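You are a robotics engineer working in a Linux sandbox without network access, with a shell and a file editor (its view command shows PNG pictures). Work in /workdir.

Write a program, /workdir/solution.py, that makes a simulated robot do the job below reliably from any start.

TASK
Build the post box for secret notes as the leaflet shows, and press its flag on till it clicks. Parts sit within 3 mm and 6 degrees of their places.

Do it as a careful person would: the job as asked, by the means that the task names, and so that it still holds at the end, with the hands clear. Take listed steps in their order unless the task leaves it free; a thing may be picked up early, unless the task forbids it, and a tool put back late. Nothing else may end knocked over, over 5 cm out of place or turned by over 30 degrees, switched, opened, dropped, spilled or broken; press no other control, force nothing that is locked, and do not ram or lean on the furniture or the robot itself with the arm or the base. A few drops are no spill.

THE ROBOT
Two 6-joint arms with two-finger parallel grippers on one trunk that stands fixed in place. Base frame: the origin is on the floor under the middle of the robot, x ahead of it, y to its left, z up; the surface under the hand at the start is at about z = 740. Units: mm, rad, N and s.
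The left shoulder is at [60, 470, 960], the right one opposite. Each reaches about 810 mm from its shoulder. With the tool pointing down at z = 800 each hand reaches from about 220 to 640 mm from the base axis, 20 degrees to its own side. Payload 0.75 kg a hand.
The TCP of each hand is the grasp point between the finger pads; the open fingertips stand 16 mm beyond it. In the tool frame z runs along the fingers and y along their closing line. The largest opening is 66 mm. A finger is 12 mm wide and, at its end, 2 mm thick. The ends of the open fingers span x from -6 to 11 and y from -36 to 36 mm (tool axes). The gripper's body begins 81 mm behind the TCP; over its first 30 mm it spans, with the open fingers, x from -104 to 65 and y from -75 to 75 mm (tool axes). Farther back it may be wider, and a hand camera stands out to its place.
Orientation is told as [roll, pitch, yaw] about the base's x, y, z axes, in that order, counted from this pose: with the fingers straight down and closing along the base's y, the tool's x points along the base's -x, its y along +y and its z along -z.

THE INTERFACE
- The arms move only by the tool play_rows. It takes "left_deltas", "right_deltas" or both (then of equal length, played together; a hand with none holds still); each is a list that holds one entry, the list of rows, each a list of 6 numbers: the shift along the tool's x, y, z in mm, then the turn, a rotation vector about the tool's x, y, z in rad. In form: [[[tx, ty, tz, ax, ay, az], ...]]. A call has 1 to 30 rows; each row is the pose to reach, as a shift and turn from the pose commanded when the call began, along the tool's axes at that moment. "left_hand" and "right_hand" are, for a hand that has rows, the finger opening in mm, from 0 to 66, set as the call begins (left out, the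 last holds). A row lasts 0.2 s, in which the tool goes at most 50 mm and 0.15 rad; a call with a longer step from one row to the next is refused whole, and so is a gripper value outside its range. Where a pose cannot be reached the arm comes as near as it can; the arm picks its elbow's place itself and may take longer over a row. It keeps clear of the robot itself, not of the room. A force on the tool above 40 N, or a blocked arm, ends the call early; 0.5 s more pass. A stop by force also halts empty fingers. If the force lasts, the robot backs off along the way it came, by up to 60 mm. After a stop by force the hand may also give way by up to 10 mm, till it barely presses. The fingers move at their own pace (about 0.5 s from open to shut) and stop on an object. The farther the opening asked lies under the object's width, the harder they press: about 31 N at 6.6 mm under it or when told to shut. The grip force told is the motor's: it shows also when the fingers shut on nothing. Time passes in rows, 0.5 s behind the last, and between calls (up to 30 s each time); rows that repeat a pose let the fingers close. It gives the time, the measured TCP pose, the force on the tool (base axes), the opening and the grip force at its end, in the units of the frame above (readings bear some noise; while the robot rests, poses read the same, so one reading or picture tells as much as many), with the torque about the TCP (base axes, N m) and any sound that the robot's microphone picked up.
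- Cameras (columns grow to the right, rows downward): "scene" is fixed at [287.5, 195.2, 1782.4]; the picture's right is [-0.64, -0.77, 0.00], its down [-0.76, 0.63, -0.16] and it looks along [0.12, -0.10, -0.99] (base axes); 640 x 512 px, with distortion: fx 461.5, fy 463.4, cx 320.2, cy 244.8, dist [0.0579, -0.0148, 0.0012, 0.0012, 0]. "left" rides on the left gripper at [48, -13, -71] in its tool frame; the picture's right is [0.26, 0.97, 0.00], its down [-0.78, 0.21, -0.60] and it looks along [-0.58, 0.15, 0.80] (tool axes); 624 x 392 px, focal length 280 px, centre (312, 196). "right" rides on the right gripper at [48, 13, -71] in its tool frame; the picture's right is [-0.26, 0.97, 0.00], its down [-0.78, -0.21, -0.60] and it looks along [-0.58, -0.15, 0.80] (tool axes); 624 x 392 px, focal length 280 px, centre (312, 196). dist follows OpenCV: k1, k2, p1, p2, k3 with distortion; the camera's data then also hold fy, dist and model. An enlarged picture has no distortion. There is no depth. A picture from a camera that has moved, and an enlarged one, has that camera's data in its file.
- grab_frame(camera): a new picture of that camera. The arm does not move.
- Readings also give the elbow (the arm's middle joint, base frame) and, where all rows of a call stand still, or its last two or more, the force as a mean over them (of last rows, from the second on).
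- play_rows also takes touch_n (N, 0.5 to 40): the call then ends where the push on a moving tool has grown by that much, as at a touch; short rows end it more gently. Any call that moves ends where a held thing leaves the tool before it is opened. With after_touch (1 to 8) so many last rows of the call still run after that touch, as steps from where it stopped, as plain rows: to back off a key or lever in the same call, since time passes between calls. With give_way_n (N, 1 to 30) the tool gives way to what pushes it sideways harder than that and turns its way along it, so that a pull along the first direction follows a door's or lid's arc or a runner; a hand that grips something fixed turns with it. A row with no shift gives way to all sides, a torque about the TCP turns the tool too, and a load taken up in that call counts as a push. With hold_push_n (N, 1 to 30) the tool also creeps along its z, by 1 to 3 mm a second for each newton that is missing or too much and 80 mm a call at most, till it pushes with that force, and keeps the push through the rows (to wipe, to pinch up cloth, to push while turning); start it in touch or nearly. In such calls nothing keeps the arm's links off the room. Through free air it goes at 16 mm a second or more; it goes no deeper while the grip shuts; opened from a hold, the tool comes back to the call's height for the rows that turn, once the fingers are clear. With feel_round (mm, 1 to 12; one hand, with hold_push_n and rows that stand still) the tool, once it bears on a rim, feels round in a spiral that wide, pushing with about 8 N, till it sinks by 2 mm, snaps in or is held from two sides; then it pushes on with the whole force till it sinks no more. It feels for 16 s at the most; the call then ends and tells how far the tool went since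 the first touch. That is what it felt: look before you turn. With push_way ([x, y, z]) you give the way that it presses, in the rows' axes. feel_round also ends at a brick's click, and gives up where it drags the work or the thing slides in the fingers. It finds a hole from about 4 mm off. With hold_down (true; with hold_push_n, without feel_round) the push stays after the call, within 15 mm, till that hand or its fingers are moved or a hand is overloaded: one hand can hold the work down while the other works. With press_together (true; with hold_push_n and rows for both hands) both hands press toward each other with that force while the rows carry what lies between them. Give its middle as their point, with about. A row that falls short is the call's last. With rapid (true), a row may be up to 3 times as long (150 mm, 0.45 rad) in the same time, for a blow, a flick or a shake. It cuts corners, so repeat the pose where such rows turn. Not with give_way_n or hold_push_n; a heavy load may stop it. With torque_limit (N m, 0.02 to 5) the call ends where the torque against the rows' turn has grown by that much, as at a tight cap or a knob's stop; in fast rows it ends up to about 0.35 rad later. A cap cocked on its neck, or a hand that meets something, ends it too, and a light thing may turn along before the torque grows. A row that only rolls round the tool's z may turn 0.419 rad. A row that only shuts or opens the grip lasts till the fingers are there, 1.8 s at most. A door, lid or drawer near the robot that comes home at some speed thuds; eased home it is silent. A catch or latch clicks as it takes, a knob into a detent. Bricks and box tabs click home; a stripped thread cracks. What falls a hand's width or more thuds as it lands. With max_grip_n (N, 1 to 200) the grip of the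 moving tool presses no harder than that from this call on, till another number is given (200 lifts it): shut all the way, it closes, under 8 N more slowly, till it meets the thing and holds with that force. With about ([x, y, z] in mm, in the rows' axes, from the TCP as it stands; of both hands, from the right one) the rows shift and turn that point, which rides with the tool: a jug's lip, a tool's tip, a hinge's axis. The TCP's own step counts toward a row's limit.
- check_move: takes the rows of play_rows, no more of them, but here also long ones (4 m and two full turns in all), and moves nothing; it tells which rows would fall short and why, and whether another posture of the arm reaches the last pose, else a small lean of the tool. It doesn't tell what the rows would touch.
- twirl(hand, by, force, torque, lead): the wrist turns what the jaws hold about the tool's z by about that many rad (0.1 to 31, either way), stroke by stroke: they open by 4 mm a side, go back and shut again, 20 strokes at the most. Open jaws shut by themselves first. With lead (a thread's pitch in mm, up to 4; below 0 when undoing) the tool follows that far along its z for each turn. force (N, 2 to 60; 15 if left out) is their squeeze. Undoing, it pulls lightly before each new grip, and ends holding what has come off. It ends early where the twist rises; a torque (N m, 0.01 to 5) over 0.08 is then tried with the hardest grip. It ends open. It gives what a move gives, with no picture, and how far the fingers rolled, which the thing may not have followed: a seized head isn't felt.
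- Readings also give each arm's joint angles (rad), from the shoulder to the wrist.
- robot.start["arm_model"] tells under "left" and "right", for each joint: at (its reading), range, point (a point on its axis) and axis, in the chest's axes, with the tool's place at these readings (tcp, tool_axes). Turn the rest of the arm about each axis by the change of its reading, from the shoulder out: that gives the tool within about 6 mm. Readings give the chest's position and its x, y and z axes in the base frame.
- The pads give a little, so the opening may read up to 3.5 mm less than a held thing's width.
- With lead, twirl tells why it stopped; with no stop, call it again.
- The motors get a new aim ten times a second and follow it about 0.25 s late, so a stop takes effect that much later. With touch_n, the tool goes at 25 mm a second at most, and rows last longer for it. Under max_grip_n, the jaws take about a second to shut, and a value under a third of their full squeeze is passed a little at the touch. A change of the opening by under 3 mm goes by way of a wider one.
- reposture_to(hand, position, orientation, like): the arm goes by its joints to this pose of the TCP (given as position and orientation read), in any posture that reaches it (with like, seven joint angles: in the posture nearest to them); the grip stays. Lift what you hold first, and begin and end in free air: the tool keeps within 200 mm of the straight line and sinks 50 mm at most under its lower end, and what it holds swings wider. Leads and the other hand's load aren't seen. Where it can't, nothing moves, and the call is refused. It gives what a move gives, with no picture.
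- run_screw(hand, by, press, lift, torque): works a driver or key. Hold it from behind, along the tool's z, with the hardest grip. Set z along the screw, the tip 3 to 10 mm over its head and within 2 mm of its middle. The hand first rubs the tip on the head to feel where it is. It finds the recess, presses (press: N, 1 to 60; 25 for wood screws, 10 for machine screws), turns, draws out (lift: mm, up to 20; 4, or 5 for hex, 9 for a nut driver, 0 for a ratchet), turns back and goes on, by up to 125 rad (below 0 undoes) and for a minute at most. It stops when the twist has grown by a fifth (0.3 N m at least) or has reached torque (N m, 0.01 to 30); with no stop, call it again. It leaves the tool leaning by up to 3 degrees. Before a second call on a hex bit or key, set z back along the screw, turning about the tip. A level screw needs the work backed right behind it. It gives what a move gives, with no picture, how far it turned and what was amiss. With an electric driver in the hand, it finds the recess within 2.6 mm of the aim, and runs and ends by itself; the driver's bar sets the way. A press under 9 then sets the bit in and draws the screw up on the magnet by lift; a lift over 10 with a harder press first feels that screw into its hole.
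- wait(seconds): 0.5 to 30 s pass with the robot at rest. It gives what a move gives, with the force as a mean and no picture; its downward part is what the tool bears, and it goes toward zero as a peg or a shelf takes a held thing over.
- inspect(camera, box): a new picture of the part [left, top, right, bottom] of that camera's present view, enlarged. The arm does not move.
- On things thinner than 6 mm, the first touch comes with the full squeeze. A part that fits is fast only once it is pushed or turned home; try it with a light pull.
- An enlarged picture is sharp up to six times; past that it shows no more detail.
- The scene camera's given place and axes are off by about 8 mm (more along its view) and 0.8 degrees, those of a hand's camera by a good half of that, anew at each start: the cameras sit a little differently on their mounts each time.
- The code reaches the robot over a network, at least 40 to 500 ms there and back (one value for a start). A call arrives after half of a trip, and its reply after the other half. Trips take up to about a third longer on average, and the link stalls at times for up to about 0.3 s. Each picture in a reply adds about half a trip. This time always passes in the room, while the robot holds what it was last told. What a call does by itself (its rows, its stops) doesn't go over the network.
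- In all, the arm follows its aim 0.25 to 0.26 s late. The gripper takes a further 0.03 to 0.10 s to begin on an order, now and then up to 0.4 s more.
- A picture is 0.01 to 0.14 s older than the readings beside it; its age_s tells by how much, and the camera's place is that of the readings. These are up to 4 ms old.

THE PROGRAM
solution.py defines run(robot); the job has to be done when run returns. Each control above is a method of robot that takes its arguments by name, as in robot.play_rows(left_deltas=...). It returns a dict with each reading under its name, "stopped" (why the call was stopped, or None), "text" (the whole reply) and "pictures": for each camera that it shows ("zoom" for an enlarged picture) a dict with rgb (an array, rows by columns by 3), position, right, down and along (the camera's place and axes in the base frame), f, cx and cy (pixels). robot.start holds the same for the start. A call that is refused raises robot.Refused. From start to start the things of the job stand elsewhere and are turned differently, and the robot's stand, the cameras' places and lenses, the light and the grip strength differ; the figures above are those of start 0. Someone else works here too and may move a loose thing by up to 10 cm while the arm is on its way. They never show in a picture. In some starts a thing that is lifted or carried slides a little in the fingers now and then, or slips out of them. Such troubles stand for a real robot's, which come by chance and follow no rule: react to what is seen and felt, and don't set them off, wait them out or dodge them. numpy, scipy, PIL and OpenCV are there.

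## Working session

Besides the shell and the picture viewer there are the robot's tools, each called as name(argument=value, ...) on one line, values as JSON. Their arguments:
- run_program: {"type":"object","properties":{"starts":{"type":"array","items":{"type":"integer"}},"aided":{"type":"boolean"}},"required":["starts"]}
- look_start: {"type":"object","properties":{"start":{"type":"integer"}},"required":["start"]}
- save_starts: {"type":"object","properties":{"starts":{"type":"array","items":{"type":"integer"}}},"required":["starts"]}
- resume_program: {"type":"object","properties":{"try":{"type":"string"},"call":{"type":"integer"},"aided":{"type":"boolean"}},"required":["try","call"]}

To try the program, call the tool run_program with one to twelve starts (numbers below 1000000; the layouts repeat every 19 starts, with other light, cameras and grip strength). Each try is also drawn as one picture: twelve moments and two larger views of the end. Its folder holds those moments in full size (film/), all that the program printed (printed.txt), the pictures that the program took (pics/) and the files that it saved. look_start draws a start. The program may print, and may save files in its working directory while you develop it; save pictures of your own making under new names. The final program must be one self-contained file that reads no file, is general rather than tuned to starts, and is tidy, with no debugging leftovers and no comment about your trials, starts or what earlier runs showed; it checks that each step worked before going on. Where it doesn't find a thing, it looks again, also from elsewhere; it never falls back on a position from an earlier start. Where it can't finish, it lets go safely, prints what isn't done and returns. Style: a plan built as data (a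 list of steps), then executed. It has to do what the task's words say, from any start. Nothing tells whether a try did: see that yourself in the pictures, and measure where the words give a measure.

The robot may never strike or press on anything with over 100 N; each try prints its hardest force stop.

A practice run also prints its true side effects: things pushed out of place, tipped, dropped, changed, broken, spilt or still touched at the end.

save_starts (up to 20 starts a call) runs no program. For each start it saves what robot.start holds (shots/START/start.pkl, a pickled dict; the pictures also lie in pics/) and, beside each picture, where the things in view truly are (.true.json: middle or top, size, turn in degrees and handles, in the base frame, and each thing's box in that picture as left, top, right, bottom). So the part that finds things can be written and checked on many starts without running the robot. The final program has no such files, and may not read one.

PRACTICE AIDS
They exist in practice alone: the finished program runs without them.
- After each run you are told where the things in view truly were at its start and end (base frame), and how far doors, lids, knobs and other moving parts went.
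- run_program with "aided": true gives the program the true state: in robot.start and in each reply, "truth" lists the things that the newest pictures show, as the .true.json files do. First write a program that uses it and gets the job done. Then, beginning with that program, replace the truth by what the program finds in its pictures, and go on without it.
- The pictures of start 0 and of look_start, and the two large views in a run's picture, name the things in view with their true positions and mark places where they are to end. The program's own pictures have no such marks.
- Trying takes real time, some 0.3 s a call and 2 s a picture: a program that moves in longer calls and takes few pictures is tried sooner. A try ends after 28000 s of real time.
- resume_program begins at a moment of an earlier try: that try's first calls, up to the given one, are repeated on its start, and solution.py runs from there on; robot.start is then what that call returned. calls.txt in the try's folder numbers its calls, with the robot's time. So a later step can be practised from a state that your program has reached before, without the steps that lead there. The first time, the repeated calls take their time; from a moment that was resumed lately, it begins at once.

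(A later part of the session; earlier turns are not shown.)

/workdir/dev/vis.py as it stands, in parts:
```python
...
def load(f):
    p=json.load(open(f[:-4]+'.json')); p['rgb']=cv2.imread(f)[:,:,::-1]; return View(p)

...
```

```bash
cd /workdir; cat dev/src/50_plan.py dev/src/60_job.py
```

```text
# ---------------------------------------------------------------- where parts go and how they are held

WALLS = ("yellow wall", "blue wall", "red wall")
FOUR_WAYS = [pose(rotation=spin(k * QUARTER)) for k in range(4)]
POST_TOP = SOCKET_FLOOR + POST_HEIGHT
ROOF_SEAT = pose((0, 0, POST_TOP - PLUG_HEIGHT))
WALL_SEAT = pose((-SOCKET_PLACE, 0, BASE_TOP))

# The seats on the base, whose front is its -x side. Each is a list of the poses that are equally good.
SEATS = {
    "post": [[way @ pose((-SOCKET_PLACE, -SOCKET_PLACE, SOCKET_FLOOR))] for way in FOUR_WAYS],
    "yellow wall": [[FOUR_WAYS[2] @ WALL_SEAT @ way for way in FOUR_WAYS[::2]]],
    "blue wall": [[side @ WALL_SEAT @ way for way in FOUR_WAYS[::2]] for side in FOUR_WAYS[1::2]],
    "red wall": [[WALL_SEAT]],
    "roof": [[ROOF_SEAT @ way for way in FOUR_WAYS]],
    "flag": [[ROOF_SEAT @ pose((0, 0, KNOB_TOP), spin(-QUARTER))]]}
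# How far a part sinks from where it first enters its seat.
DEPTH = {"post": BASE_TOP - SOCKET_FLOOR, "roof": PLUG_HEIGHT, "flag": PEG_TOP - KNOB_TOP,
         **dict.fromkeys(WALLS, POST_TOP - BASE_TOP)}
HOVER = 12.0  # the slow descent begins this far above the entry
STANDOFF = 70.0  # the hand looks at a part from this far before it grips


class Grasp:
    """A way to hold a part: the tool's frame on it, the opening before and while it holds, and a cost.
    The pads pinch the place with a spot that lies bite mm beyond the TCP."""

    def __init__(self, place, bite, azimuth, tilt, opening, width, cost=0.0):
        self.pinch = pose(place, spin(azimuth) @ pitch(-tilt) @ DOWNWARD)
        self.frame = self.pinch @ pose((0, 0, -bite))
        self.opening, self.width = opening, width
        self.cost = cost + (2.2 * (tilt - 0.1)) ** 2 * (1 if tilt > 0 else 2)


def grasps_of(kind):
    tilts = np.arange(-3, 6) * 0.17
    if kind == "post":
        return [Grasp((0, 0, height), 0, k * QUARTER, tilt, 36, 20, 0.2 * (height > 70))
                for height in (62, 76) for k in range(4) for tilt in tilts]
    if kind in WALLS:
        return [Grasp((0, along, WALL_HEIGHT - 11), 2, side * QUARTER, tilt, 18, 4, abs(along) / 20)
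                for along in (0, -14, 14) for side in (-1, 1) for tilt in tilts]
    if kind == "roof":
        return [Grasp((0, 0, KNOB_TOP - 7), 7, k * np.pi / 8, tilt, 40, 22) for k in range(16) for tilt in tilts[2:]]
    if kind == "flag":
        return [Grasp((0, 0, 13.5), 10, k * np.pi / 8, tilt, 34, 18) for k in range(16) for tilt in tilts[2:]]
    rim = (62 + SOCKET_PLACE + SOCKET_HALF) / 2
    return [Grasp(spin(k * QUARTER) @ (rim, along, BASE_TOP - 5), 11, (k + side) * QUARTER, tilt, 22, 10)
            for k in range(4) for along in (-SOCKET_PLACE, SOCKET_PLACE) for side in (-1, 1) for tilt in tilts[2:6]]


GRASPS = {kind: grasps_of(kind) for kind in [*SEATS, "base"]}


def drawn_back(frame, distance):
    return frame @ pose((0, 0, -distance))


def strain(distance):
    """The cost of working with the wrist this far from the shoulder, where the arm grows unsteady."""
    return np.where(distance < REACH - 4, (np.maximum(distance - 520, 0) / 60) ** 2, np.inf)


def room(frame, grasp, bodies):
    """Whether the hand has room to come to this frame, or to leave it, along its fingers."""
    return all(clearance(drawn_back(frame, back), grasp.opening, bodies) > 2.5 for back in (0, 25))


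def can_take(arm, frame, grasp, others):
    """Whether the arm can grip a part that lies at this frame."""
    tool = frame @ grasp.frame
    return tool[2, 2] < -0.5 and arm.reaches(tool, 2) and arm.reaches(drawn_back(tool, STANDOFF)) \
        and room(tool, grasp, others)


def takings(arms, part, things):
    """The arms and grasps with which a part can be picked up where it is."""
    others = [thing for thing in things if thing is not part]
    return [(arm, grasp) for arm in arms for grasp in GRASPS[part.kind] if can_take(arm, part.frame, grasp, others)
            and hand_shape(grasp.width + 1).distance(apply(inv(grasp.frame), part.shape.sparse)).min() > 0]


def seating_cost(arm, grasp, kind, target, others):
    """The cost of bringing a part, held this way, down into the target pose; infinite if it can't be done."""
    tool = target @ grasp.frame
    high = shifted(tool, UP * (DEPTH[kind] + HOVER))
    if not (arm.reaches(tool, 4) and arm.reaches(high, 4) and room(tool, grasp, others)):
        return np.inf
    return grasp.cost + float(strain(norm(arm.wrist(high))))


def base_costs(places, needs):
    """How awkward it is to fill the seats with the base at each of the places (x, y, yaw).
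    Needs: for each seat, the ways to fill it as (arm, cost, wrist's place on the base)."""
    cosine, sine, total = np.cos(places[:, 2]), np.sin(places[:, 2]), np.zeros(len(places))
    for ways in needs:
        best = np.full(len(places), np.inf)
        for arm, cost, (x, y, z) in ways:
            distance = np.sqrt((places[:, 0] + cosine * x - sine * y - arm.shoulder[0]) ** 2
                               + (places[:, 1] + sine * x + cosine * y - arm.shoulder[1]) ** 2
                               + (TABLE + z - arm.shoulder[2]) ** 2)
            best = np.minimum(best, cost + np.minimum(strain(distance), 6 + (distance - REACH) / 15))
        total += best
    return total

# ---------------------------------------------------------------- the job

def note(*words):
    pass


class Job:
    """What is known of the table, and the steps that build the box."""

    def __init__(self, robot):
        self.robot = robot
        self.arms = [Arm(robot, name) for name in ("left", "right")]
        self.things, self.base = [], None

    @property
    def box(self):
        """The base and all that is built onto it."""
        return [self.base] + [thing for thing in self.things if thing.seat is not None]

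    def loose(self, kind):
        return [thing for thing in self.things if thing.kind == kind and thing.seat is None]

    def besides(self, *bodies):
        return [thing for thing in self.things if thing not in bodies]

    def other(self, arm):
        return self.arms[arm is self.arms[0]]

    # getting about

    def travel(self, arm, goal, **options):
        floor = max(thing.corners[:, 2].max() for thing in self.besides(arm.load)) + 22
        self.check(arm.follow(arm.route(goal, floor), **options))

    def park(self, arm):
        rest = pose((300, 470 * arm.side, 1000), DOWNWARD)
        if norm(arm.tool[:3, 3] - rest[:3, 3]) > 40:
            self.travel(arm, rest)

    @staticmethod
    def check(stopped):
        if stopped:
            raise Trouble(stopped)

    # choosing

    def open_seats(self, kind):
        filled = [thing.seat[:3, 3] for thing in self.box[1:]]
        return [seat for seat in SEATS[kind] if all(norm(seat[0][:3, 3] - place) > 5 for place in filled)]

    def choose(self, kind):
        """The arm, part, grasp and seat for the next part of this kind: the hardest seat comes first."""
        ways = [(arm, part, grasp) for part in self.loose(kind) for arm, grasp in takings(self.arms, part, self.things)]
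        choices = []
        for seat in self.open_seats(kind):
            costs = [(seating_cost(arm, grasp, kind, self.base.frame @ frame, self.besides(part)), i, j)
                     for i, (arm, part, grasp) in enumerate(ways) for j, frame in enumerate(seat)]
            cost, i, j = min(costs, default=(np.inf, 0, 0))
            if cost == np.inf:
                return None
            choices.append((cost, (*ways[i], seat[j])))
        note("choices", [round(c[0], 2) for c in choices])
        return max(choices, key=lambda choice: choice[0])[1]

    # picking up

    def spot(self, arm, part):
        """Looks at a part from the hand and corrects its pose."""
        view = arm.picture(part.corners, 20)
        part.frame = place_body(view, part, self.things, [part.frame], 18, True)[0]
        prior = Prior(part, (10, 10, 0.5), (0.003, 0.03, 0.03) if part.kind in WALLS else (0.003, 0.003, 0.15))
        fit = Fit([view], [part], [prior], self.things, (8, 6, 4, 3, 2))
        note(fit, "spot")
        return fit.support() > 0.45

    def pick(self, arm, part, grasp):
        self.park(self.other(arm))
        self.travel(arm, drawn_back(part.frame @ grasp.frame, STANDOFF), opening=OPEN)
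        if not self.spot(arm, part):
            raise Trouble(f"the {part.kind} is not where it was")
        tool = part.frame @ grasp.frame
        self.check(arm.move(drawn_back(tool, 45), opening=grasp.opening))
        arm.settle(drawn_back(tool, 40), 1.5, tries=2)
        self.check(arm.move(tool, 6))
        arm.settle(tool, (1.0, 1.0, 1.3), tries=4)
        arm.fingers(0)
        note(arm, "closed", tool)
        if abs(arm.width - grasp.width + 1) > 3.5:
            raise Trouble(f"the fingers missed the {part.kind}")
        slip = difference(inv(arm.tool) @ part.frame @ grasp.pinch, inv(grasp.frame) @ grasp.pinch)
        arm.grip = nudged(inv(grasp.frame) @ grasp.pinch, slip * (1, 0, 1, 0, 1, 0)) @ inv(grasp.pinch)
        arm.load, arm.grasp, arm.opening = part, grasp, grasp.width
        self.check(arm.move(shifted(arm.tool, UP * 25), 6))

    # putting in

    def target(self, kind, seat):
        """Where a seat is, going by the parts that it enters."""
        holders = [thing for thing in self.box[1:] if thing.kind == ("roof" if kind == "flag" else "post")]
        if kind == "post":
            return self.base.frame @ seat
        if kind in WALLS:
            holders = sorted(holders, key=lambda post: norm(post.seat[:3, 3] - seat[:3, 3]))[:2]
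        top = (0, 0, KNOB_TOP if kind == "flag" else POST_HEIGHT)
        ideal = np.array([apply(self.base.frame @ holder.seat, top) for holder in holders])
        actual = np.array([apply(holder.frame, top) for holder in holders])
        arms = ideal - ideal.mean(0)
        twist = np.cross(arms, actual - ideal)[:, 2].sum() / max((arms ** 2).sum(), 1)
        return nudged(self.base.frame @ seat, np.r_[(actual - ideal).mean(0), 0, 0, twist])

    def mouth(self, kind, seat):
        """Points round the place where a part enters its seat."""
        half = {"post": (14, 14), "roof": (52, 52), "flag": (12, 12)}.get(kind, (8, 36))
        return apply(self.base.frame @ seat, grid((-half[0], half[0]), (-half[1], half[1]), (DEPTH[kind] + 1,)))

    def watch(self, arm, seat):
        """Brings the other hand's camera to where it sees the held part enter its seat."""
        watcher, kind = self.other(arm), arm.load.kind
        mouth, target = self.mouth(kind, seat), self.base.frame @ seat
        hands = [arm.body(), arm.body(target @ inv(arm.grip))]
        middle = mouth.mean(0) + UP * (0 if kind in ("roof", "flag") else 20)
        toward = middle - watcher.shoulder
        radial, own = math.atan2(toward[1], toward[0]), yaw_of(arm.tool @ pose(rotation=DOWNWARD))
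        ranked = []
        for azimuth, elevation, distance in grid(radial + np.linspace(-1.5, 1.5, 17), (0.3, 0.45, 0.6, 0.75, 0.9),
                                                 (230, 270, 320)):
            frame = watcher.viewpoint(middle, distance, azimuth, elevation)
            if watcher.reaches(frame, 5):
                eye, hidden = (frame @ watcher.mount)[:3, 3], np.zeros(len(mouth), bool)
                for body in self.besides(arm.load) + hands[:1]:
                    hidden |= body.shape.hides(apply(inv(body.frame), mouth), apply(inv(body.frame), eye), -0.5)
                if kind in WALLS:
                    angle = abs(abs(wrap(azimuth - yaw_of(target) + QUARTER, np.pi)) - 0.4)
                else:
                    angle = 0.4 * abs(math.cos(azimuth - own))
                ranked.append((3 * hidden.mean() + distance / 300 + angle + 0.1 * abs(azimuth - radial)
                               + 2 * abs(elevation - {"roof": 0.3, "flag": 0.45}.get(kind, 0.7)), frame))
        for _, frame in sorted(ranked, key=lambda entry: entry[0]):
            if clearance(frame, OPEN, self.things + hands) > 25:
                self.travel(watcher, frame, opening=OPEN)
                watcher.sight = watcher.mount
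                return
        raise Trouble("no place to watch from")

    def gauge(self, arm, seat, search=0.0):
        """Measures the held part and the box together, from both hands."""
        part, watcher, box = arm.load, self.other(arm), self.box
        mouth = self.mouth(part.kind, seat)
        points = np.vstack([mouth, np.minimum(part.corners, (np.inf, np.inf, part.position[2] + 55))])
        views = [arm.picture(points, 10 + search), watcher.picture(points, 12 + search)]
        camera, start, best = views[1].camera, {body: body.frame for body in (part, *box)}, None
        round_part = part.kind in ("roof", "flag")
        for search, swing in [(search, 0), (14, 0), (14, 0.15), (14, -0.15), (20, 0.3), (20, -0.3), (30, 0)]:
            for body, frame in start.items():
                body.frame = frame
            camera.frame = watcher.tool @ watcher.sight
            part.frame = about(apply(part.frame, arm.grasp.pinch[:3, 3]), arm.tool[:3, 1] * swing) @ part.frame
            priors = [Prior(self.base, (3 + search, 3 + search, 2), (0.005, 0.005, 0.03)), Prior(camera, 4, 0.008),
                      Prior(part, (2, 1, 2), (0.03, 0.08, 0.05) if round_part else (0.012, 0.08, 0.012),
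                            pivot=arm.grasp.pinch), *self.seat_priors()]
            fit = Fit(views, [part, *box], priors, [*self.things, arm.body()], (7, 5, 3, 2), [box, [part]], search)
            merit = min(fit.support([part], views[1]), fit.support(box, views[1]), fit.support() + 0.1)
            if best is None or merit > best[0]:
                best = merit, fit, {body: body.frame for body in (camera, *start)}
            if merit > 0.6:
                break
        for body, frame in (best[2] if best[0] > 0.35 else start).items():
            body.frame = frame
        note(best[1], "gauge", part, box, swing, search)
        if best[0] <= 0.35:
            raise Trouble(f"can't make out the {part.kind} at the box")
        watcher.sight, arm.grip = inv(watcher.tool) @ camera.frame, inv(arm.tool) @ part.frame

    def seat_priors(self):
        return [Prior(part, (0.25, 0.25, 0.15), (0.008, 0.008, 0.012), self.base, part.seat) if part.kind == "post"
                else Prior(part, (0.8, 0.8, 0.4), 0.01, self.base, part.seat) for part in self.box[1:]]

    def insert(self, arm, seat):
        part, depth = arm.load, DEPTH[arm.load.kind]

        def over(height):
            return self.target(part.kind, seat) @ pose((0, 0, depth + height)) @ inv(arm.grip)

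        def offset():
            return difference(inv(self.target(part.kind, seat)) @ part.frame, pose((0, 0, depth)))

        self.travel(arm, over(HOVER))
        self.watch(arm, seat)
        self.gauge(arm, seat, 10)
        for attempt in range(12):
            if attempt == 0 or np.abs(arm.trim).max() > 0.02:
                arm.move(over(HOVER))
                arm.settle(over(HOVER), 2.0, arm.grip[:3, 3], 2)
            for height in (9, 6, 3, None, 1.5):
                if height is None:
                    self.gauge(arm, seat)
                else:
                    self.check(arm.sink(over(height), arm.grip[:3, 3]))
                note(arm, "sink", offset())
            self.check(arm.sink(over(-4.5), arm.grip[:3, 3]))
            note(arm, "peck", offset())
            if offset()[2] < -2:
                for _ in range(2):
                    arm.plumb(-offset()[2] - depth - 4, 1.5, touch_n=12)
                    note(arm, "home", offset())
                    if offset()[2] < 1.5 - depth:
                        return
            self.check(arm.plumb(HOVER + 3 - offset()[2], 3))
        raise Trouble(f"the {part.kind} won't go in")

    def let_go(self, arm):
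        arm.load = None
        arm.fingers(arm.grasp.opening)
        self.check(arm.move(drawn_back(arm.tool, 50), 8))

    def build_in(self, kind):
        choice = self.choose(kind)
        if choice is None:
            raise Trouble("no way")
        arm, part, grasp, seat = choice
        note("build", arm.name, kind, part.position, seat[:3, 3], grasp.pinch[:3, 3], np.degrees(np.arccos(-grasp.frame[2, 2])))
        self.pick(arm, part, grasp)
        self.insert(arm, seat)
        part.seat = seat
        self.let_go(arm)
```

```bash
cd /workdir; cat dev/dv.py dev/ex7.py dev/dbg.py dev/build.py dev/lay.py dev/pl.py
```

```text
# development harness
import time,types,traceback
def truths(r,name): return [t for t in r.get('truth',[]) if name in t['name']]
def tframe(t): return upright(*t['centre'][:2],np.radians(t['yaw']),t['foot_top_z'][0])
def deg(t): return np.r_[t[:3],np.degrees(t[3:])]
class Log:
    def __init__(s,robot):
        s.rb=robot; s.start=robot.start; s.Refused=robot.Refused; s.last=robot.start; s.n=0; s.clock=0
    def __getattr__(s,k):
        def f(**kw):
            r=getattr(s.rb,k)(**kw); s.last=r; s.n+=1; s.clock=r.get('clock',s.clock)
            if r.get('stopped'): print('   call',s.n,k,'STOPPED',r['stopped'][:200])
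            for l in r['text'].split('\n'):
                if 'sound' in l or 'heard' in l or 'short' in l: print('   call',s.n,k,l[:200],[x for x in r if 'sound' in x])
            return r
        return f
NIM=[0]; RB=[None]
def note(*w):
    rb=RB[0]; head='%4d %5.0f'%(rb.n,rb.clock)
    if isinstance(w[0],Fit):
        fit=w[0]; views=list(dict.fromkeys(m.view for m in fit.matches)); NIM[0]+=1
        cv2.imwrite('v%03d.jpg'%NIM[0],hcat([overlay(v,fit.matches,'%d %s %.2f'%(NIM[0],w[1],fit.support(view=v))) for v in views]),[1,92])
        if w[1]=='gauge': print(head,'v%03d'%NIM[0],'gauge part',[round(fit.support([w[2]],v),2) for v in views],'box',[round(fit.support(w[3],v),2) for v in views],w[4:],'base',w[3][0].position,np.degrees(yaw_of(w[3][0].frame)).round(2))
        else: print(head,'v%03d'%NIM[0],w[1],'%.2f'%fit.support(),*w[2:])
    elif isinstance(w[0],Arm):
        a=w[0]; x=w[2] if len(w)>2 else None
        print(head,a.name[0],w[1],a.tool[:3,3] if x is None else deg(difference(a.tool,x) if x.ndim==2 else x),'F',a.force,'w',a.width,'trim',(a.trim[3:]*1000).round(0),*w[3:])
    else: print(head,*w)
sys.modules.setdefault('solmod',types.ModuleType('solmod'))
for _n,_c in list(globals().items()):
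    if isinstance(_c,type) and _c.__module__==__name__: _c.__module__='solmod'; setattr(sys.modules['solmod'],_n,_c)
def ckpt(J,name):
    rb=J.robot; J.robot=None
    for a in J.arms: a.robot=None
    pickle.dump((J,rb.n,NIM[0]),open('ck_%s.pkl'%name,'wb')); print('CHECKPOINT',name,'call',rb.n); J.robot=rb
    for a in J.arms: a.robot=rb
def restore(robot,f):
    sys.stdout=open('log.txt','w',buffering=1)
    J,n,NIM[0]=pickle.load(open(f,'rb')); rb=RB[0]=Log(robot); rb.n=n; J.robot=rb
    for a in J.arms: a.robot=rb
    for b in J.things: b.shape=SHAPES.get(b.kind,b.shape)
    return J
def true_setup(robot):
    sys.stdout=open('log.txt','w',buffering=1)
    rb=RB[0]=Log(robot); J=Job(rb); r=robot.start
    J.base=Body('base',tframe(truths(r,'box base')[0])); posts=[Body('post',tframe(t)) for t in truths(r,'grooved')]
    red=truths(r,'slotted')[0]['centre']; rack=Body('rack',upright(red[0]+57,red[1],0))
    walls=[Body({RED:'red',BLUE:'blue',YELLOW:'yellow'}[c]+' wall',upright(red[0]+57+x,red[1],0,746)) for x,c in RACK_SLOTS]
    J.things=[J.base,rack,Body('roof',tframe(truths(r,'roof')[0])),Body('flag',tframe(truths(r,'flag')[0])@pose((0,-8.5,0))),*posts,*walls]
    for a in J.arms: a.anchor(); J.park(a)
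    S=[]; base=J.base; arms=J.arms
    for a in arms:
        d=base.position-a.shoulder; radial=np.arctan2(d[1],d[0]); n=0
        C=[a.viewpoint(base.middle,dist,radial+az,el) for dist in (220,260,300,350) for az in np.linspace(-1.5,1.5,11) for el in (.55,.7,.85,1.,1.15)]
        C=[g for g in C if a.reaches(g,5) and a.lowest(g)>855]; Q=np.array([a.inverse(g) for g in C])*(1,1,1,1,1,.5)
        ch=[int(norm(Q-Q.mean(0),axis=1).argmin())]
        while len(ch)<7: ch.append(int(norm(Q[:,None]-Q[ch],axis=2).min(1).argmax()))
        for g in [C[i] for i in ch[:1]+sorted(ch[1:],key=lambda i:Q[i,5])]:
            J.travel(a,g)
            v=a.picture(base.corners,45 if n<2 else 15); pr=Prior(v.camera,20,.08)
            aim_camera(v,[base],J.things,55,(-.08,-.04,0,.04,.08),(-.06,0,.06))
            F=Fit([v],[base],[pr],J.things,(10,7,5,4,3,2,2))
            if F.support()>.5: S.append(Sighting(a,base,F,v)); n+=1; m=calibrate(arms,S)
            else: note(F,'cal')
        J.park(a)
    print('misfit',m); print('base',base.position,np.degrees(yaw_of(base.frame)),truths(r,'box base')[0]['centre'])
    return J
def tru(J,name):
    return [(t['centre'],t['yaw'],t['tilt']) for t in truths(J.robot.last,name)]
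def run(robot):
    J=true_setup(robot); ckpt(J,'cal')
    try:
        for i,kind in enumerate(['post']*4+['yellow wall','blue wall','blue wall','red wall','roof','flag']):
            J.build_in(kind); ckpt(J,str(i))
    except Exception: traceback.print_exc(file=sys.stdout)
import json,pickle,os,sys
np.set_printoptions(precision=2,suppress=True,linewidth=220)
def cam_of(p): return Body('camera',pose(p['position'],Rotation.from_matrix(np.array([p['right'],p['down'],p['along']]).T).as_matrix()))
def loadpic(f):
    p=json.load(open(f[:-4]+'.json')); p['rgb']=cv2.imread(f)[:,:,::-1]; return p
def overlay(view,matches,label=''):
    im=np.ascontiguousarray(view.rgb[:,:,::-1].astype(np.uint8))
    for m in matches:
        if m.view is not view: continue
        c=Contour(view,m.body,[x.body for x in matches])
        for p in c.pixels:
            if view.inside(p): cv2.circle(im,tuple(int(x) for x in np.round(p*8)),6,(255,0,255),-1,cv2.LINE_AA,3)
        if len(m.points):
            for p,o in zip(view.project(apply(m.body.frame,m.points)),m.offsets):
                if abs(o)<.7+.15*m.scale: cv2.circle(im,tuple(int(x) for x in np.round(p*8)),7,(255,255,0),-1,cv2.LINE_AA,3)
    cv2.putText(im,label,(4,im.shape[0]-6),0,.45,(0,255,255),1)
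    return im
def hcat(ims):
    h=max(i.shape[0] for i in ims); return np.hstack([np.pad(i,((0,h-i.shape[0]),(0,0),(0,0))) for i in ims])
def vcat(ims):
    w=max(i.shape[1] for i in ims); return np.vstack([np.pad(i,((0,0),(0,w-i.shape[1]),(0,0))) for i in ims])
def tile(ims,n): return vcat([hcat(ims[i:i+n]) for i in range(0,len(ims),n)])
import glob,sys
src=''.join(open(f).read() for f in sorted(glob.glob('/workdir/dev/src/[0-9]*.py')))
open('/workdir/dev/sol.py','w').write(src)
extra=''.join('\n'+open(f).read() for f in sys.argv[1:] if f!='-')
if sys.argv[1:]!=['-']: open('/workdir/solution.py','w').write(src.rstrip('\n')+'\n'+extra)
import pickle,numpy as np,cv2
from sol import *
L=pickle.load(open('/workdir/dev/layouts.pkl','rb'))
def tframe(t): return upright(*t['centre'][:2],np.radians(t['yaw']),t['foot_top_z'][0])
def bodies(T):
    g=lambda n:[t for t in T if n in t['name']]
    B=[Body('base',tframe(g('box base')[0]))]+[Body('post',tframe(t)) for t in g('grooved')]
    red=g('slotted')[0]['centre']; B.append(Body('rack',upright(red[0]+57,red[1],0)))
    B+=[Body({RED:'red',BLUE:'blue',YELLOW:'yellow'}[c]+' wall',upright(red[0]+57+x,red[1],0,746)) for x,c in RACK_SLOTS]
    B+=[Body('roof',tframe(g('roof')[0])),Body('flag',tframe(g('flag')[0])@pose((0,-8.5,0)))]
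    return B
S=.42
def px(p): p=np.array(p,float); return np.stack([(430-p[...,1])*S,(780-p[...,0])*S],-1).round().astype(np.int32)
def draw(B,label,extra=(),T=()):
    im=np.full((int(600*S),int(800*S),3),255,np.uint8)
    for y in (470,-470): cv2.circle(im,tuple(px((60,y)).tolist()),int(590*S),(200,200,200),1,cv2.LINE_AA)
    col={'base':(0,120,200),'post':(0,0,0),'rack':(150,150,150),'roof':(0,0,255),'flag':(0,160,0)}
    for b in B:
        c=b.corners[[0,2,6,4]]; cv2.polylines(im,[px(c)],True,col.get(b.kind,(255,0,0)),1,cv2.LINE_AA)
        if b.kind in('base',): cv2.line(im,tuple(px(b.position).tolist()),tuple(px(apply(b.frame,(62,0,0))).tolist()),(0,120,200))
        if b.kind=='post': cv2.line(im,tuple(px(b.position).tolist()),tuple(px(apply(b.frame,(25,25,0))).tolist()),(0,0,0))
    for f,c in extra: cv2.polylines(im,[px(apply(f,grid((-62,62),(-62,62),(0,))[[0,1,3,2]]))],True,c,1,cv2.LINE_AA)
    for t in T:
        if t['name'] in('leaflet','seal holder','note bundle'):
            cv2.polylines(im,[px(apply(tframe(t),grid((-.5,.5),(-.5,.5),(0,))[[0,1,3,2]]*t['size']))],True,(200,0,200),1,cv2.LINE_AA)
    cv2.putText(im,label,(3,im.shape[0]-5),0,.45,(0,0,0),1); im[-1]=0; im[:,-1]=0; return im
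def sheet(ims,n=5):
    ims=ims+[ims[0]*0]*(-len(ims)%n); return np.vstack([np.hstack(ims[i:i+n]) for i in range(0,len(ims),n)])
if __name__=='__main__':
    cv2.imwrite('a.png',sheet([draw(bodies(L[k]),str(k),T=L[k]) for k in sorted(L)]))
    print([ (k,[t['yaw'] for t in L[k] if 'box base' in t['name']][0]) for k in sorted(L)])
from lay import *
import time
class R: pass
def arms():
    r=R(); r.start=pickle.load(open('/workdir/shots/0/start.pkl','rb')); return [Arm(r,'left'),Arm(r,'right')]
if __name__=='__main__':
    A=arms(); print(A[0].limits.round(2))
    for k in sorted(L):
        B=bodies(L[k]); t=time.time(); out=[]
        for b in B:
            if b.kind in SEATS or b.kind=='base':
                T=takings(A,b,B) if b.kind!='base' else [(a,g) for a in A for g in GRASPS['base'] if can_take(a,b.frame,g,B[1:])]
                out.append('%s %d/%d %.1f'%(b.kind[:2],sum(a is A[0] for a,g in T),sum(a is A[1] for a,g in T),min([g.cost for a,g in T],default=99)))
        print(k,' | '.join(out),'%.1fs'%(time.time()-t))
```

View /workdir/start0/pics/000_scene.png

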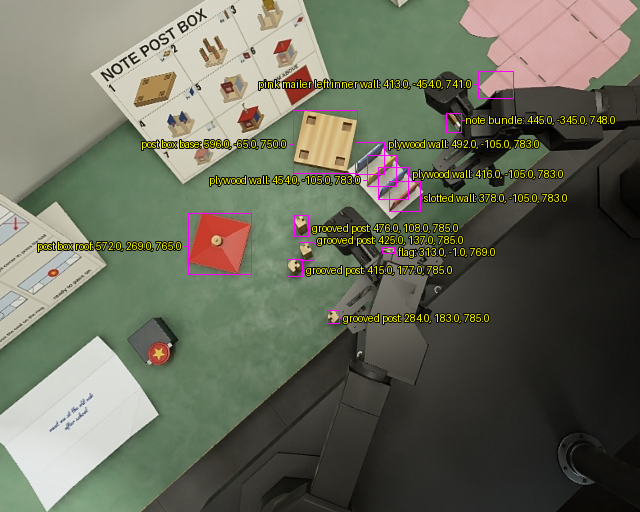

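```bash
cd /workdir/dev; python build.py -; python lay.py; python pl.py; ls ../runs | tail -8; ls ../runs/026_start6 | head -30
```

```text
[(0, 128.0), (1, 118.0), (2, 171.0), (3, -20.0), (4, 83.0), (5, 69.0), (6, 179.0), (7, 31.0), (8, 61.0), (9, 180.0), (10, -174.0), (11, -2.0), (12, -124.0), (13, 91.0), (14, 147.0), (15, 69.0), (16, -23.0), (17, 18.0), (18, 22.0)]
[[-2.97  2.97]
 [-1.74  1.14]
 [ 0.11  3.03]
 [-2.97  2.97]
 [-1.75  2.12]
 [-2.97  2.97]]
0 ba 0/1 0.3 | po 27/1 0.0 | po 66/4 0.0 | po 11/1 0.2 | po 26/0 0.0 | re 11/41 0.0 | bl 5/37 0.0 | ye 2/33 0.0 | bl 0/28 0.0 | ro 72/0 0.0 | fl 37/29 0.0 0.9s
1 ba 4/26 0.0 | po 25/35 0.0 | po 31/5 0.0 | po 62/0 0.0 | po 37/2 0.0 | re 0/48 0.0 | bl 0/47 0.0 | ye 0/46 0.0 | bl 0/44 0.0 | ro 70/0 0.0 | fl 5/0 0.8 1.3s
2 ba 14/9 0.0 | po 62/23 0.0 | po 42/3 0.0 | po 30/36 0.0 | po 45/0 0.0 | re 1/48 0.0 | bl 0/48 0.0 | ye 0/48 0.0 | bl 0/48 0.0 | ro 71/0 0.0 | fl 1/0 1.6 1.2s
3 ba 1/37 0.0 | po 52/40 0.0 | po 64/0 0.0 | po 24/0 0.0 | po 22/10 0.0 | re 0/48 0.0 | bl 0/48 0.0 | ye 0/48 0.0 | bl 0/48 0.0 | ro 37/0 0.0 | fl 6/39 0.0 1.4s
4 ba 42/4 0.0 | po 43/0 0.0 | po 57/0 0.0 | po 52/0 0.0 | po 52/0 0.0 | re 17/45 0.0 | bl 11/43 0.0 | ye 7/39 0.0 | bl 3/36 0.0 | ro 79/0 0.0 | fl 5/4 0.8 1.3s
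5 ba 17/3 0.0 | po 60/0 0.0 | po 7/0 0.0 | po 32/0 0.0 | po 24/0 0.0 | re 0/37 0.0 | bl 0/31 0.0 | ye 0/23 0.0 | bl 0/14 0.3 | ro 9/0 0.8 | fl 0/28 0.0 0.9s
6 ba 14/26 0.0 | po 60/48 0.0 | po 58/0 0.0 | po 39/0 0.0 | po 64/12 0.0 | re 1/48 0.0 | bl 0/48 0.0 | ye 0/48 0.0 | bl 0/48 0.0 | ro 72/0 0.0 | fl 11/18 0.0 1.6s
7 ba 31/0 0.0 | po 67/0 0.0 | po 31/0 0.0 | po 36/0 0.0 | po 57/0 0.0 | re 19/35 0.0 | bl 15/31 0.0 | ye 9/27 0.0 | bl 4/22 0.0 | ro 78/0 0.0 | fl 0/19 0.0 1.0s
8 ba 0/21 0.0 | po 50/40 0.0 | po 54/0 0.0 | po 44/20 0.0 | po 46/0 0.0 | re 0/48 0.0 | bl 0/48 0.0 | ye 0/48 0.0 | bl 0/48 0.0 | ro 16/0 0.3 | fl 0/25 0.0 1.1s
9 ba 36/43 0.0 | po 37/8 0.0 | po 44/0 0.0 | po 48/0 0.0 | po 48/0 0.0 | re 7/47 0.0 | bl 3/47 0.0 | ye 1/45 0.0 | bl 0/44 0.0 | ro 88/0 0.0 | fl 7/6 0.3 1.3s
10 ba 21/0 0.0 | po 57/0 0.0 | po 51/0 0.0 | po 68/4 0.0 | po 62/0 0.0 | re 19/35 0.0 | bl 15/31 0.0 | ye 9/27 0.0 | bl 4/22 0.0 | ro 76/0 0.0 | fl 30/0 0.0 1.5s
11 ba 18/39 0.0 | po 22/0 0.0 | po 37/0 0.0 | po 24/40 0.0 | po 12/6 0.0 | re 0/48 0.0 | bl 0/48 0.0 | ye 0/48 0.0 | bl 0/48 0.0 | ro 19/0 0.0 | fl 0/14 0.0 1.4s
12 ba 3/40 0.0 | po 46/40 0.0 | po 35/0 0.0 | po 37/15 0.0 | po 31/8 0.0 | re 0/48 0.0 | bl 0/48 0.0 | ye 0/48 0.0 | bl 0/48 0.0 | ro 14/0 0.3 | fl 3/3 0.8 1.2s
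13 ba 0/28 0.0 | po 50/18 0.0 | po 51/48 0.0 | po 6/3 0.8 | po 59/0 0.0 | re 0/48 0.0 | bl 0/48 0.0 | ye 0/48 0.0 | bl 0/48 0.0 | ro 29/0 0.0 | fl 0/19 0.0 1.1s
14 ba 0/9 0.0 | po 32/3 0.0 | po 44/0 0.0 | po 13/0 0.0 | po 30/0 0.0 | re 0/47 0.0 | bl 0/45 0.0 | ye 0/41 0.0 | bl 0/34 0.0 | ro 18/0 0.3 | fl 0/0 99.0 0.9s
15 ba 0/24 0.0 | po 32/28 0.0 | po 26/6 0.0 | po 22/1 0.0 | po 47/0 0.0 | re 0/48 0.0 | bl 0/48 0.0 | ye 0/46 0.0 | bl 0/42 0.0 | ro 3/0 0.3 | fl 0/0 99.0 1.1s
16 ba 33/19 0.0 | po 49/32 0.0 | po 38/0 0.0 | po 48/0 0.0 | po 38/0 0.0 | re 2/47 0.0 | bl 0/45 0.0 | ye 0/41 0.0 | bl 0/36 0.0 | ro 44/0 0.0 | fl 2/0 0.3 0.8s
17 ba 4/1 0.0 | po 33/6 0.0 | po 66/4 0.0 | po 40/0 0.0 | po 63/0 0.0 | re 2/47 0.0 | bl 0/45 0.0 | ye 0/41 0.0 | bl 0/36 0.0 | ro 62/0 0.0 | fl 10/23 0.0 1.0s
18 ba 43/12 0.0 | po 65/0 0.0 | po 26/0 0.0 | po 56/0 0.0 | po 12/0 0.0 | re 17/45 0.0 | bl 11/43 0.0 | ye 7/39 0.0 | bl 3/36 0.0 | ro 77/0 0.0 | fl 25/0 0.0 1.1s
021_start6
022_start6
023_start6
024_start6
025_start6
026_start6
026_start9
027_start6
calls.txt
ck_0.pkl
ck_1.pkl
ck_2.pkl
ck_3.pkl
ck_4.pkl
ck_cal.pkl
film
film.png
log.txt
pics
printed.txt
solution.py
v001.jpg
v002.jpg
v003.jpg
v004.jpg
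v005.jpg
v006.jpg
v007.jpg
v008.jpg
v009.jpg
v010.jpg
v011.jpg
v012.jpg
v013.jpg
v014.jpg
v015.jpg
v016.jpg
v017.jpg
```

View /workdir/dev/a.png

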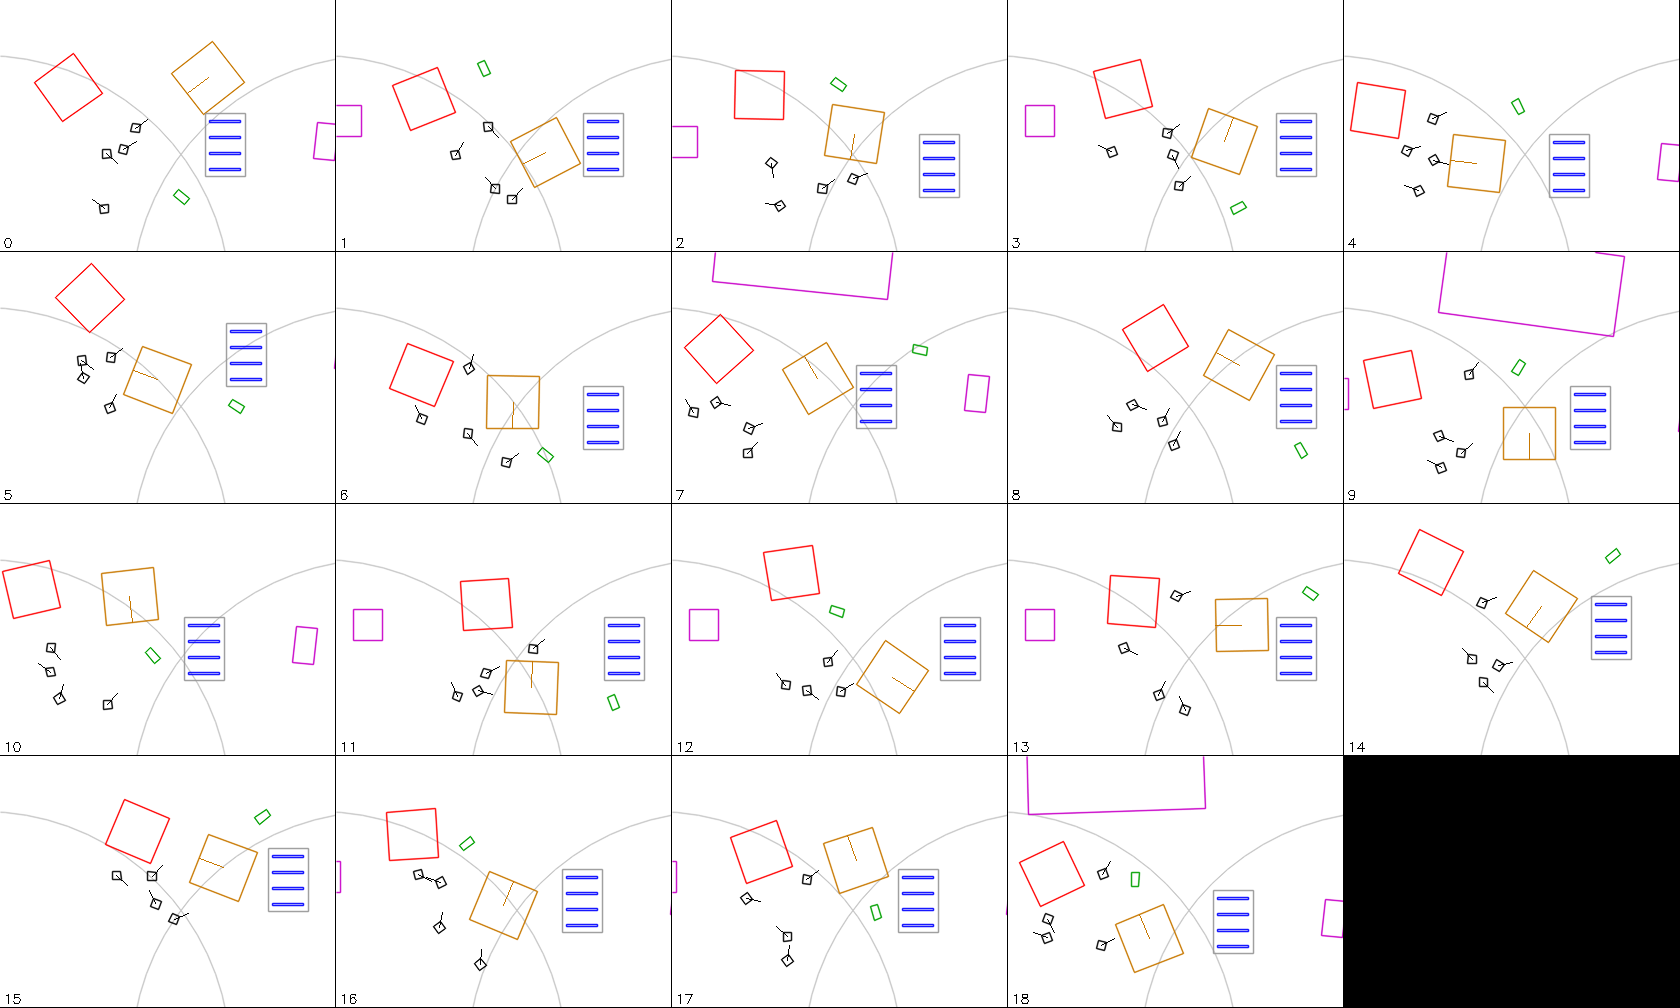

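```bash
cd /workdir; python - <<'E'
import pickle
L=pickle.load(open('dev/layouts.pkl','rb'))
for t in L[14]: print({k:v for k,v in t.items() if k not in('box',)})
E
ls runs/026_start6/pics | wc -l; grep -n "wall" runs/026_start6/log.txt | head; sed -n '/ck 3\|CHECKPOINT 3/,$p' runs/026_start6/log.txt | cut -c1-200 | head -50
```

```text
{'name': 'post box base', 'centre': [538.0, -38.0, 750.0], 'size': [124.0, 124.0, 20.0], 'yaw': 147.0, 'tilt': 0, 'foot_top_z': [740.0, 760.0]}
{'name': 'grooved post', 'centre': [396.0, 64.0, 785.0], 'size': [20.0, 20.0, 90.0], 'yaw': -122.0, 'tilt': 0, 'foot_top_z': [740.0, 830.0]}
{'name': 'grooved post', 'centre': [412.0, 126.0, 785.0], 'size': [20.0, 20.0, 90.0], 'yaw': -3.0, 'tilt': 0, 'foot_top_z': [740.0, 830.0]}
{'name': 'grooved post', 'centre': [546.0, 102.0, 785.0], 'size': [20.0, 20.0, 90.0], 'yaw': -113.0, 'tilt': 0, 'foot_top_z': [740.0, 830.0]}
{'name': 'grooved post', 'centre': [357.0, 99.0, 785.0], 'size': [20.0, 20.0, 90.0], 'yaw': 179.0, 'tilt': 0, 'foot_top_z': [740.0, 830.0]}
{'name': 'slotted wall', 'centre': [428.0, -205.0, 783.0], 'size': [73.0, 4.0, 75.0], 'yaw': -90.0, 'tilt': 0, 'foot_top_z': [746.0, 821.0]}
{'name': 'plywood wall', 'centre': [504.0, -205.0, 783.0], 'size': [73.0, 4.0, 75.0], 'yaw': -90.0, 'tilt': 0, 'foot_top_z': [746.0, 821.0]}
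{'name': 'plywood wall', 'centre': [466.0, -205.0, 783.0], 'size': [73.0, 4.0, 75.0], 'yaw': -90.0, 'tilt': 0, 'foot_top_z': [746.0, 821.0]}
{'name': 'plywood wall', 'centre': [542.0, -205.0, 783.0], 'size': [73.0, 4.0, 75.0], 'yaw': -90.0, 'tilt': 0, 'foot_top_z': [746.0, 821.0]}
{'name': 'post box roof', 'centre': [642.0, 225.0, 765.0], 'size': [116.0, 116.0, 50.0], 'yaw': -116.0, 'tilt': 0, 'foot_top_z': [740.0, 790.0]}
{'name': 'flag', 'centre': [658.0, -210.0, 769.0], 'size': [18.0, 35.0, 59.0], 'yaw': -143.0, 'tilt': 0, 'foot_top_z': [740.0, 799.0]}
{'name': 'note bundle', 'centre': [495.0, -445.0, 748.0], 'size': [86.0, 49.0, 17.0], 'yaw': -6.0, 'tilt': 0, 'foot_top_z': [740.0, 757.0]}
100
98: 193   414 build right yellow wall [ 404. -205.  746.] [42. -0. 20.] [ 0.  0. 64.] 19.480565034447995
CHECKPOINT 3 call 193
 193   414 choices [np.float64(0.42)]
 193   414 build right yellow wall [ 404. -205.  746.] [42. -0. 20.] [ 0.  0. 64.] 19.480565034447995
 197   428 v017 spot 0.85
 206   439 r closed [-1.62 -4.44 10.08 -0.96  0.41 -0.35] F [2.7 1.4 3.8] w 3.2 trim [0. 0. 0.]
 212   452 v018 gauge part [0.0, 0.9] box [0.0, 0.94] (0, 10) base [424.1   10.54 741.66] 178.13
 217   465 r sink [ 3.01  2.49 -1.02  1.43 -1.35 -0.14] F [-0.7  0.2  1.1] w 2.9 trim [  8.  16. -14.]
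 218   466 r sink [ 1.39  1.22 -2.23  1.16 -1.01  0.31] F [-0.5 -0.4  0. ] w 2.9 trim [  6.   7. -20.]
 219   467 r sink [-0.45  0.51 -5.22  0.9  -0.62  0.05] F [1.  1.  1.4] w 2.9 trim [  5.   2. -16.]
 221   467 v019 gauge part [0.0, 0.91] box [0.0, 0.91] (0, 14) base [424.82  10.88 741.49] 177.84
 221   467 r sink [-0.06  0.97 -3.82  0.75 -0.13  0.32] F [1.  1.  1.4] w 2.9 trim [  5.   2. -16.]
 222   470 r sink [ 1.17  1.87 -4.49  0.98 -0.38  0.24] F [-0.1  0.9  0.4] w 2.9 trim [  7.  -0. -11.]
 223   471 r peck [ 1.14  0.82 -4.4   0.75 -0.35  0.17] F [-2.3 -2.3  0.2] w 2.9 trim [ 9. -6. -9.]
 225   483 r home [  1.19   3.09 -70.94  -0.24   0.49  -1.2 ] F [0.4 2.5 1.5] w 2.9 trim [ 9. -6. -9.]
 226   485 r home [  0.85   2.21 -77.45  -0.47   0.67  -1.15] F [1.5 1.8 8.9] w 2.9 trim [ 9. -6. -9.]
CHECKPOINT 4 call 228
Traceback (most recent call last):
  File "solution.py", line 1338, in run
    J.build_in(kind); ckpt(J,str(i))
    ~~~~~~~~~~^^^^^^
  File "solution.py", line 1233, in build_in
    raise Trouble("no way")
solmod.Trouble: no way
```

```bash
cd /workdir; grep -l feel_round runs/*/solution.py; grep -E "sink|peck|home" runs/026_start9/log.txt | cut -c1-130 | sed -n 1,60p
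```

```text
runs/014_start6/solution.py
  54   127 l sink [-0.58 -1.39  8.22  0.04  0.2   0.34] F [ 3.5 -5.4 -1.7] w 19.3 trim [-4. -2.  4.]
  55   130 l sink [ 0.49  1.77  5.48  0.53  0.1  -0.11] F [ 0.2  0.1 -1.5] w 19.3 trim [-7.  2. 10.]
  56   132 l sink [-0.02 -0.73  4.93 -0.07  0.21 -0.1 ] F [ 0.5 -1.  -0.1] w 19.3 trim [-3. -2.  8.]
  58   132 l sink [-1.08 -0.07  5.2   0.03  0.28  0.22] F [ 0.5 -1.  -0.1] w 19.3 trim [-3. -2.  8.]
  59   136 l sink [ 1.54  1.37 -0.68  0.26 -0.32 -0.09] F [ 0.5  0.5 -0.1] w 19.3 trim [ 0.  0. 11.]
  60   138 l peck [ 0.23  0.41 -2.85  0.08  0.02  0.12] F [-0.8  1.   1.6] w 19.3 trim [ 0. -5. 11.]
  62   143 l home [-5.13  0.19 -3.42 -0.26  1.14 -0.04] F [ 1.2 -0.9  1.7] w 19.3 trim [0. 0. 0.]
  63   146 l home [ -6.62   0.3  -10.14  -0.2    1.59   0.23] F [-2.2  2.6  8.1] w 19.3 trim [0. 0. 0.]
  65   149 l sink [ 0.39 -0.6  -5.38 -0.44 -0.27  0.23] F [ 0.8  0.1 -3.3] w 19.3 trim [13. -5. -3.]
  66   151 l sink [-0.06 -0.61 -4.61 -0.42 -0.16  0.16] F [ 0.  -0.2 -2.7] w 19.3 trim [ 9. -5.  2.]
  67   152 l sink [-0.92 -0.6  -4.01 -0.44  0.02  0.14] F [ 1.  -0.6 -2.3] w 19.3 trim [ 7. -4.  5.]
  69   152 l sink [-0.08 -1.76 -2.65 -0.56 -7.5   0.48] F [ 1.  -0.6 -2.3] w 19.3 trim [ 7. -4.  5.]
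  70   156 l sink [-1.37 -0.37 -1.7  -0.43 -7.1  -0.42] F [ 1.6 -0.8 -1.4] w 19.3 trim [ 1. -0. 15.]
  71   158 l peck [-0.91 -1.36 -4.5  -0.69 -7.08  0.07] F [ 2.9 -4.5  0.1] w 19.3 trim [5. 3. 5.]
  72   161 l home [-0.49 -1.72 -8.32 -0.78 -7.03 -0.03] F [-3.8  5.7  5.8] w 19.3 trim [5. 3. 5.]
  73   163 l home [-4.67 -2.41 -9.38 -0.54 -5.92  0.22] F [-1.   3.  10.3] w 19.3 trim [5. 3. 5.]
  75   167 l sink [ 0.88 -0.74 -6.97 -0.18 -7.49  0.05] F [ 1.4 -2.6 -2.5] w 19.3 trim [0. 2. 7.]
  76   168 l sink [ 0.33 -0.39 -6.23 -0.12 -7.35 -0.02] F [-0.5  1.6 -2.3] w 19.3 trim [-5.  1. 10.]
  77   169 l sink [-1.77 -0.45 -5.55 -0.1  -6.87  0.16] F [ 2.3 -2.2 -2.7] w 19.3 trim [-8.  1. 11.]
  79   169 l sink [ 0.37  0.68 -5.29 -0.03 -7.62  0.35] F [ 2.3 -2.2 -2.7] w 19.3 trim [-8.  1. 11.]
  80   172 l sink [-0.19  0.39 -5.83 -0.27 -7.42 -0.09] F [ 4.5 -6.3 -2.3] w 19.3 trim [-8. -0. 18.]
  81   173 l peck [ 0.09  0.04 -7.   -0.44 -7.41 -0.03] F [ 5.1 -5.8 -2. ] w 19.3 trim [-6. -0. 16.]
  82   175 l home [ 0.35 -0.37 -8.46 -0.6  -7.35 -0.06] F [-1.5  2.9  5.3] w 19.3 trim [-6. -0. 16.]
  83   177 l home [-4.12 -0.84 -9.23 -0.4  -6.27  0.16] F [-3.5  6.5 11. ] w 19.3 trim [-6. -0. 16.]
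  85   181 l sink [ 0.1  -0.25 -5.79 -0.34 -7.48  0.1 ] F [ 3.6 -3.9 -2.5] w 19.4 trim [-6. -9. 18.]
  86   182 l sink [-0.01 -0.37 -4.88 -0.35 -7.45  0.08] F [-0.5  2.2 -3.4] w 19.4 trim [-7. -8. 20.]
  87   184 l sink [-1.01 -1.14 -4.37 -0.53 -7.24  0.14] F [ 2.4 -4.1 -1.3] w 19.4 trim [-9. -8. 22.]
  89   184 l sink [  0.89   0.93  -3.34  -0.5  -10.71   0.21] F [ 2.4 -4.1 -1.3] w 19.4 trim [-9. -8. 22.]
  90   186 l sink [ -0.34   0.35  -2.68  -0.88 -10.45  -0.18] F [ 3.8 -4.5 -1.8] w 19.4 trim [ -9. -11.  28.]
  91   188 l peck [  0.46   1.17  -2.98  -0.75 -10.65  -0.37] F [ 0.2  0.9 -1.2] w 19.4 trim [ -6. -11.  24.]
  92   191 l home [ -1.38  -0.73  -7.44  -1.15 -10.1   -0.17] F [0.2 2.3 6.4] w 19.4 trim [ -6. -11.  24.]
  93   193 l home [-7.56 -1.26 -9.66 -1.15 -8.69  0.03] F [-1.3  2.1 11. ] w 19.3 trim [ -6. -11.  24.]
  97   199 l sink [-0.94  0.95 12.33 -0.01  0.21 -0.12] F [-1.   1.5 -1.4] w 19.2 trim [-8. -2.  7.]
  98   204 l sink [-2.54 -1.1   9.02 -0.42  0.55  0.08] F [0.1 0.6 1.1] w 19.2 trim [ 0. -3.  2.]
  99   208 l sink [ 2.74  1.83 -1.7   0.12 -0.58 -0.02] F [-1.1  1.5  1.8] w 19.2 trim [10.  3. -6.]
 101   208 l sink [ 4.16 -2.01  0.36  0.08 -6.83  0.16] F [-1.1  1.5  1.8] w 19.2 trim [10.  3. -6.]
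 102   211 l sink [-0.82 -0.84  2.01  0.16 -5.63 -0.13] F [ 0.3 -0.3  1.3] w 19.2 trim [-17.   1.  12.]
 103   215 l peck [-1.43 -1.06 -1.68  0.3  -5.66 -0.02] F [0.  1.  4.2] w 19.2 trim [-15.   4.   6.]
 105   219 l sink [-0.86 -1.06  9.12  0.48 -5.68  0.  ] F [ 0.4  0.7 -1.1] w 19.2 trim [-28.   0.  15.]
 106   221 l sink [-2.69 -2.66  9.93  0.16 -5.22  0.3 ] F [ 1.8 -1.6  0.3] w 19.2 trim [-27.   4.  12.]
 107   226 l sink [-1.17  1.19  1.67  0.89 -5.65 -0.16] F [ 1.5 -1.4  1.1] w 19.2 trim [-20.  14.   7.]
 109   226 l sink [-0.79  1.87  2.73  0.87 -5.52 -0.56] F [ 1.5 -1.4  1.1] w 19.2 trim [-20.  14.   7.]
 110   228 l sink [ 0.77  1.53  1.44  0.93 -5.9  -0.25] F [-0.4  2.4  1.7] w 19.2 trim [-9. 10. -7.]
 111   232 l peck [ 0.59 -0.5  -2.84  0.51 -5.74  0.46] F [-0.3  0.6  1.6] w 19.2 trim [-9.  5. -8.]
 113   236 l home [-1.87 -1.14 -8.49  0.42 -5.16  0.17] F [ 0.3 -0.6 -0.7] w 19.2 trim [0. 0. 0.]
 114   239 l home [-3.35 -2.65 -8.42  0.06 -4.6   0.08] F [-3.4  5.1  8.5] w 19.2 trim [0. 0. 0.]
 116   242 l sink [-1.9  -2.38  3.88 -0.01 -5.3   0.2 ] F [ 4.  -5.7 -4.1] w 19.2 trim [-4.  7.  8.]
 117   244 l sink [-0.09  1.67  3.34  0.68 -5.71 -0.55] F [-0.1  0.1 -2.7] w 19.2 trim [-0. 15.  3.]
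 118   245 l sink [-0.83 -1.3   3.89  0.27 -5.56  0.19] F [ 3.1 -1.7 -2.1] w 19.2 trim [ 6. 11. -8.]
 120   245 l sink [ 1.14 10.68  3.92  0.23 -7.31 -0.2 ] F [ 3.1 -1.7 -2.1] w 19.2 trim [ 6. 11. -8.]
 121   248 l sink [ 2.06  4.29  2.77 -1.54 -7.42 -0.24] F [-2.1  3.2 -0.4] w 19.2 trim [ 29. -13.  -3.]
 122   253 l peck [ 0.5   1.28 -2.43 -2.25 -7.09 -0.3 ] F [-1.1  1.6  1.2] w 19.2 trim [ 30. -26.   1.]
 123   256 l home [-2.44 -0.23 -7.65 -2.68 -6.15 -0.2 ] F [-2.6  3.4 10.2] w 19.4 trim [ 30. -26.   1.]
 124   258 l home [-7.29 -0.91 -9.73 -2.6  -5.29  0.38] F [-4.6  5.4 16.2] w 19.5 trim [ 30. -26.   1.]
 128   264 l sink [-2.43  0.25 13.01 -0.3   0.72 -0.03] F [ 0.9  0.  -1.4] w 19.2 trim [-13.  -1.  17.]
 129   269 l sink [-0.01  2.1   4.41  0.09 -0.09 -0.39] F [-2.6  3.9  0. ] w 19.2 trim [5. 1. 3.]
 130   271 l sink [-0.66 -0.56  4.54 -0.47  0.07 -0.08] F [-1.6  1.4  0. ] w 19.2 trim [ 9. -5. -2.]
 132   271 l sink [ 1.8   2.9   2.82 -0.3  -3.33  0.04] F [-1.6  1.4  0. ] w 19.2 trim [ 9. -5. -2.]
 133   274 l sink [ 0.49  0.12  2.9  -0.99 -3.01  0.13] F [0.1 0.5 1.6] w 19.2 trim [  1. -13.  14.]
 134   279 l peck [-0.17  1.06 -4.03 -1.02 -2.92 -0.36] F [-0.5  0.6  1.1] w 19.2 trim [ -3. -13.  20.]
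```

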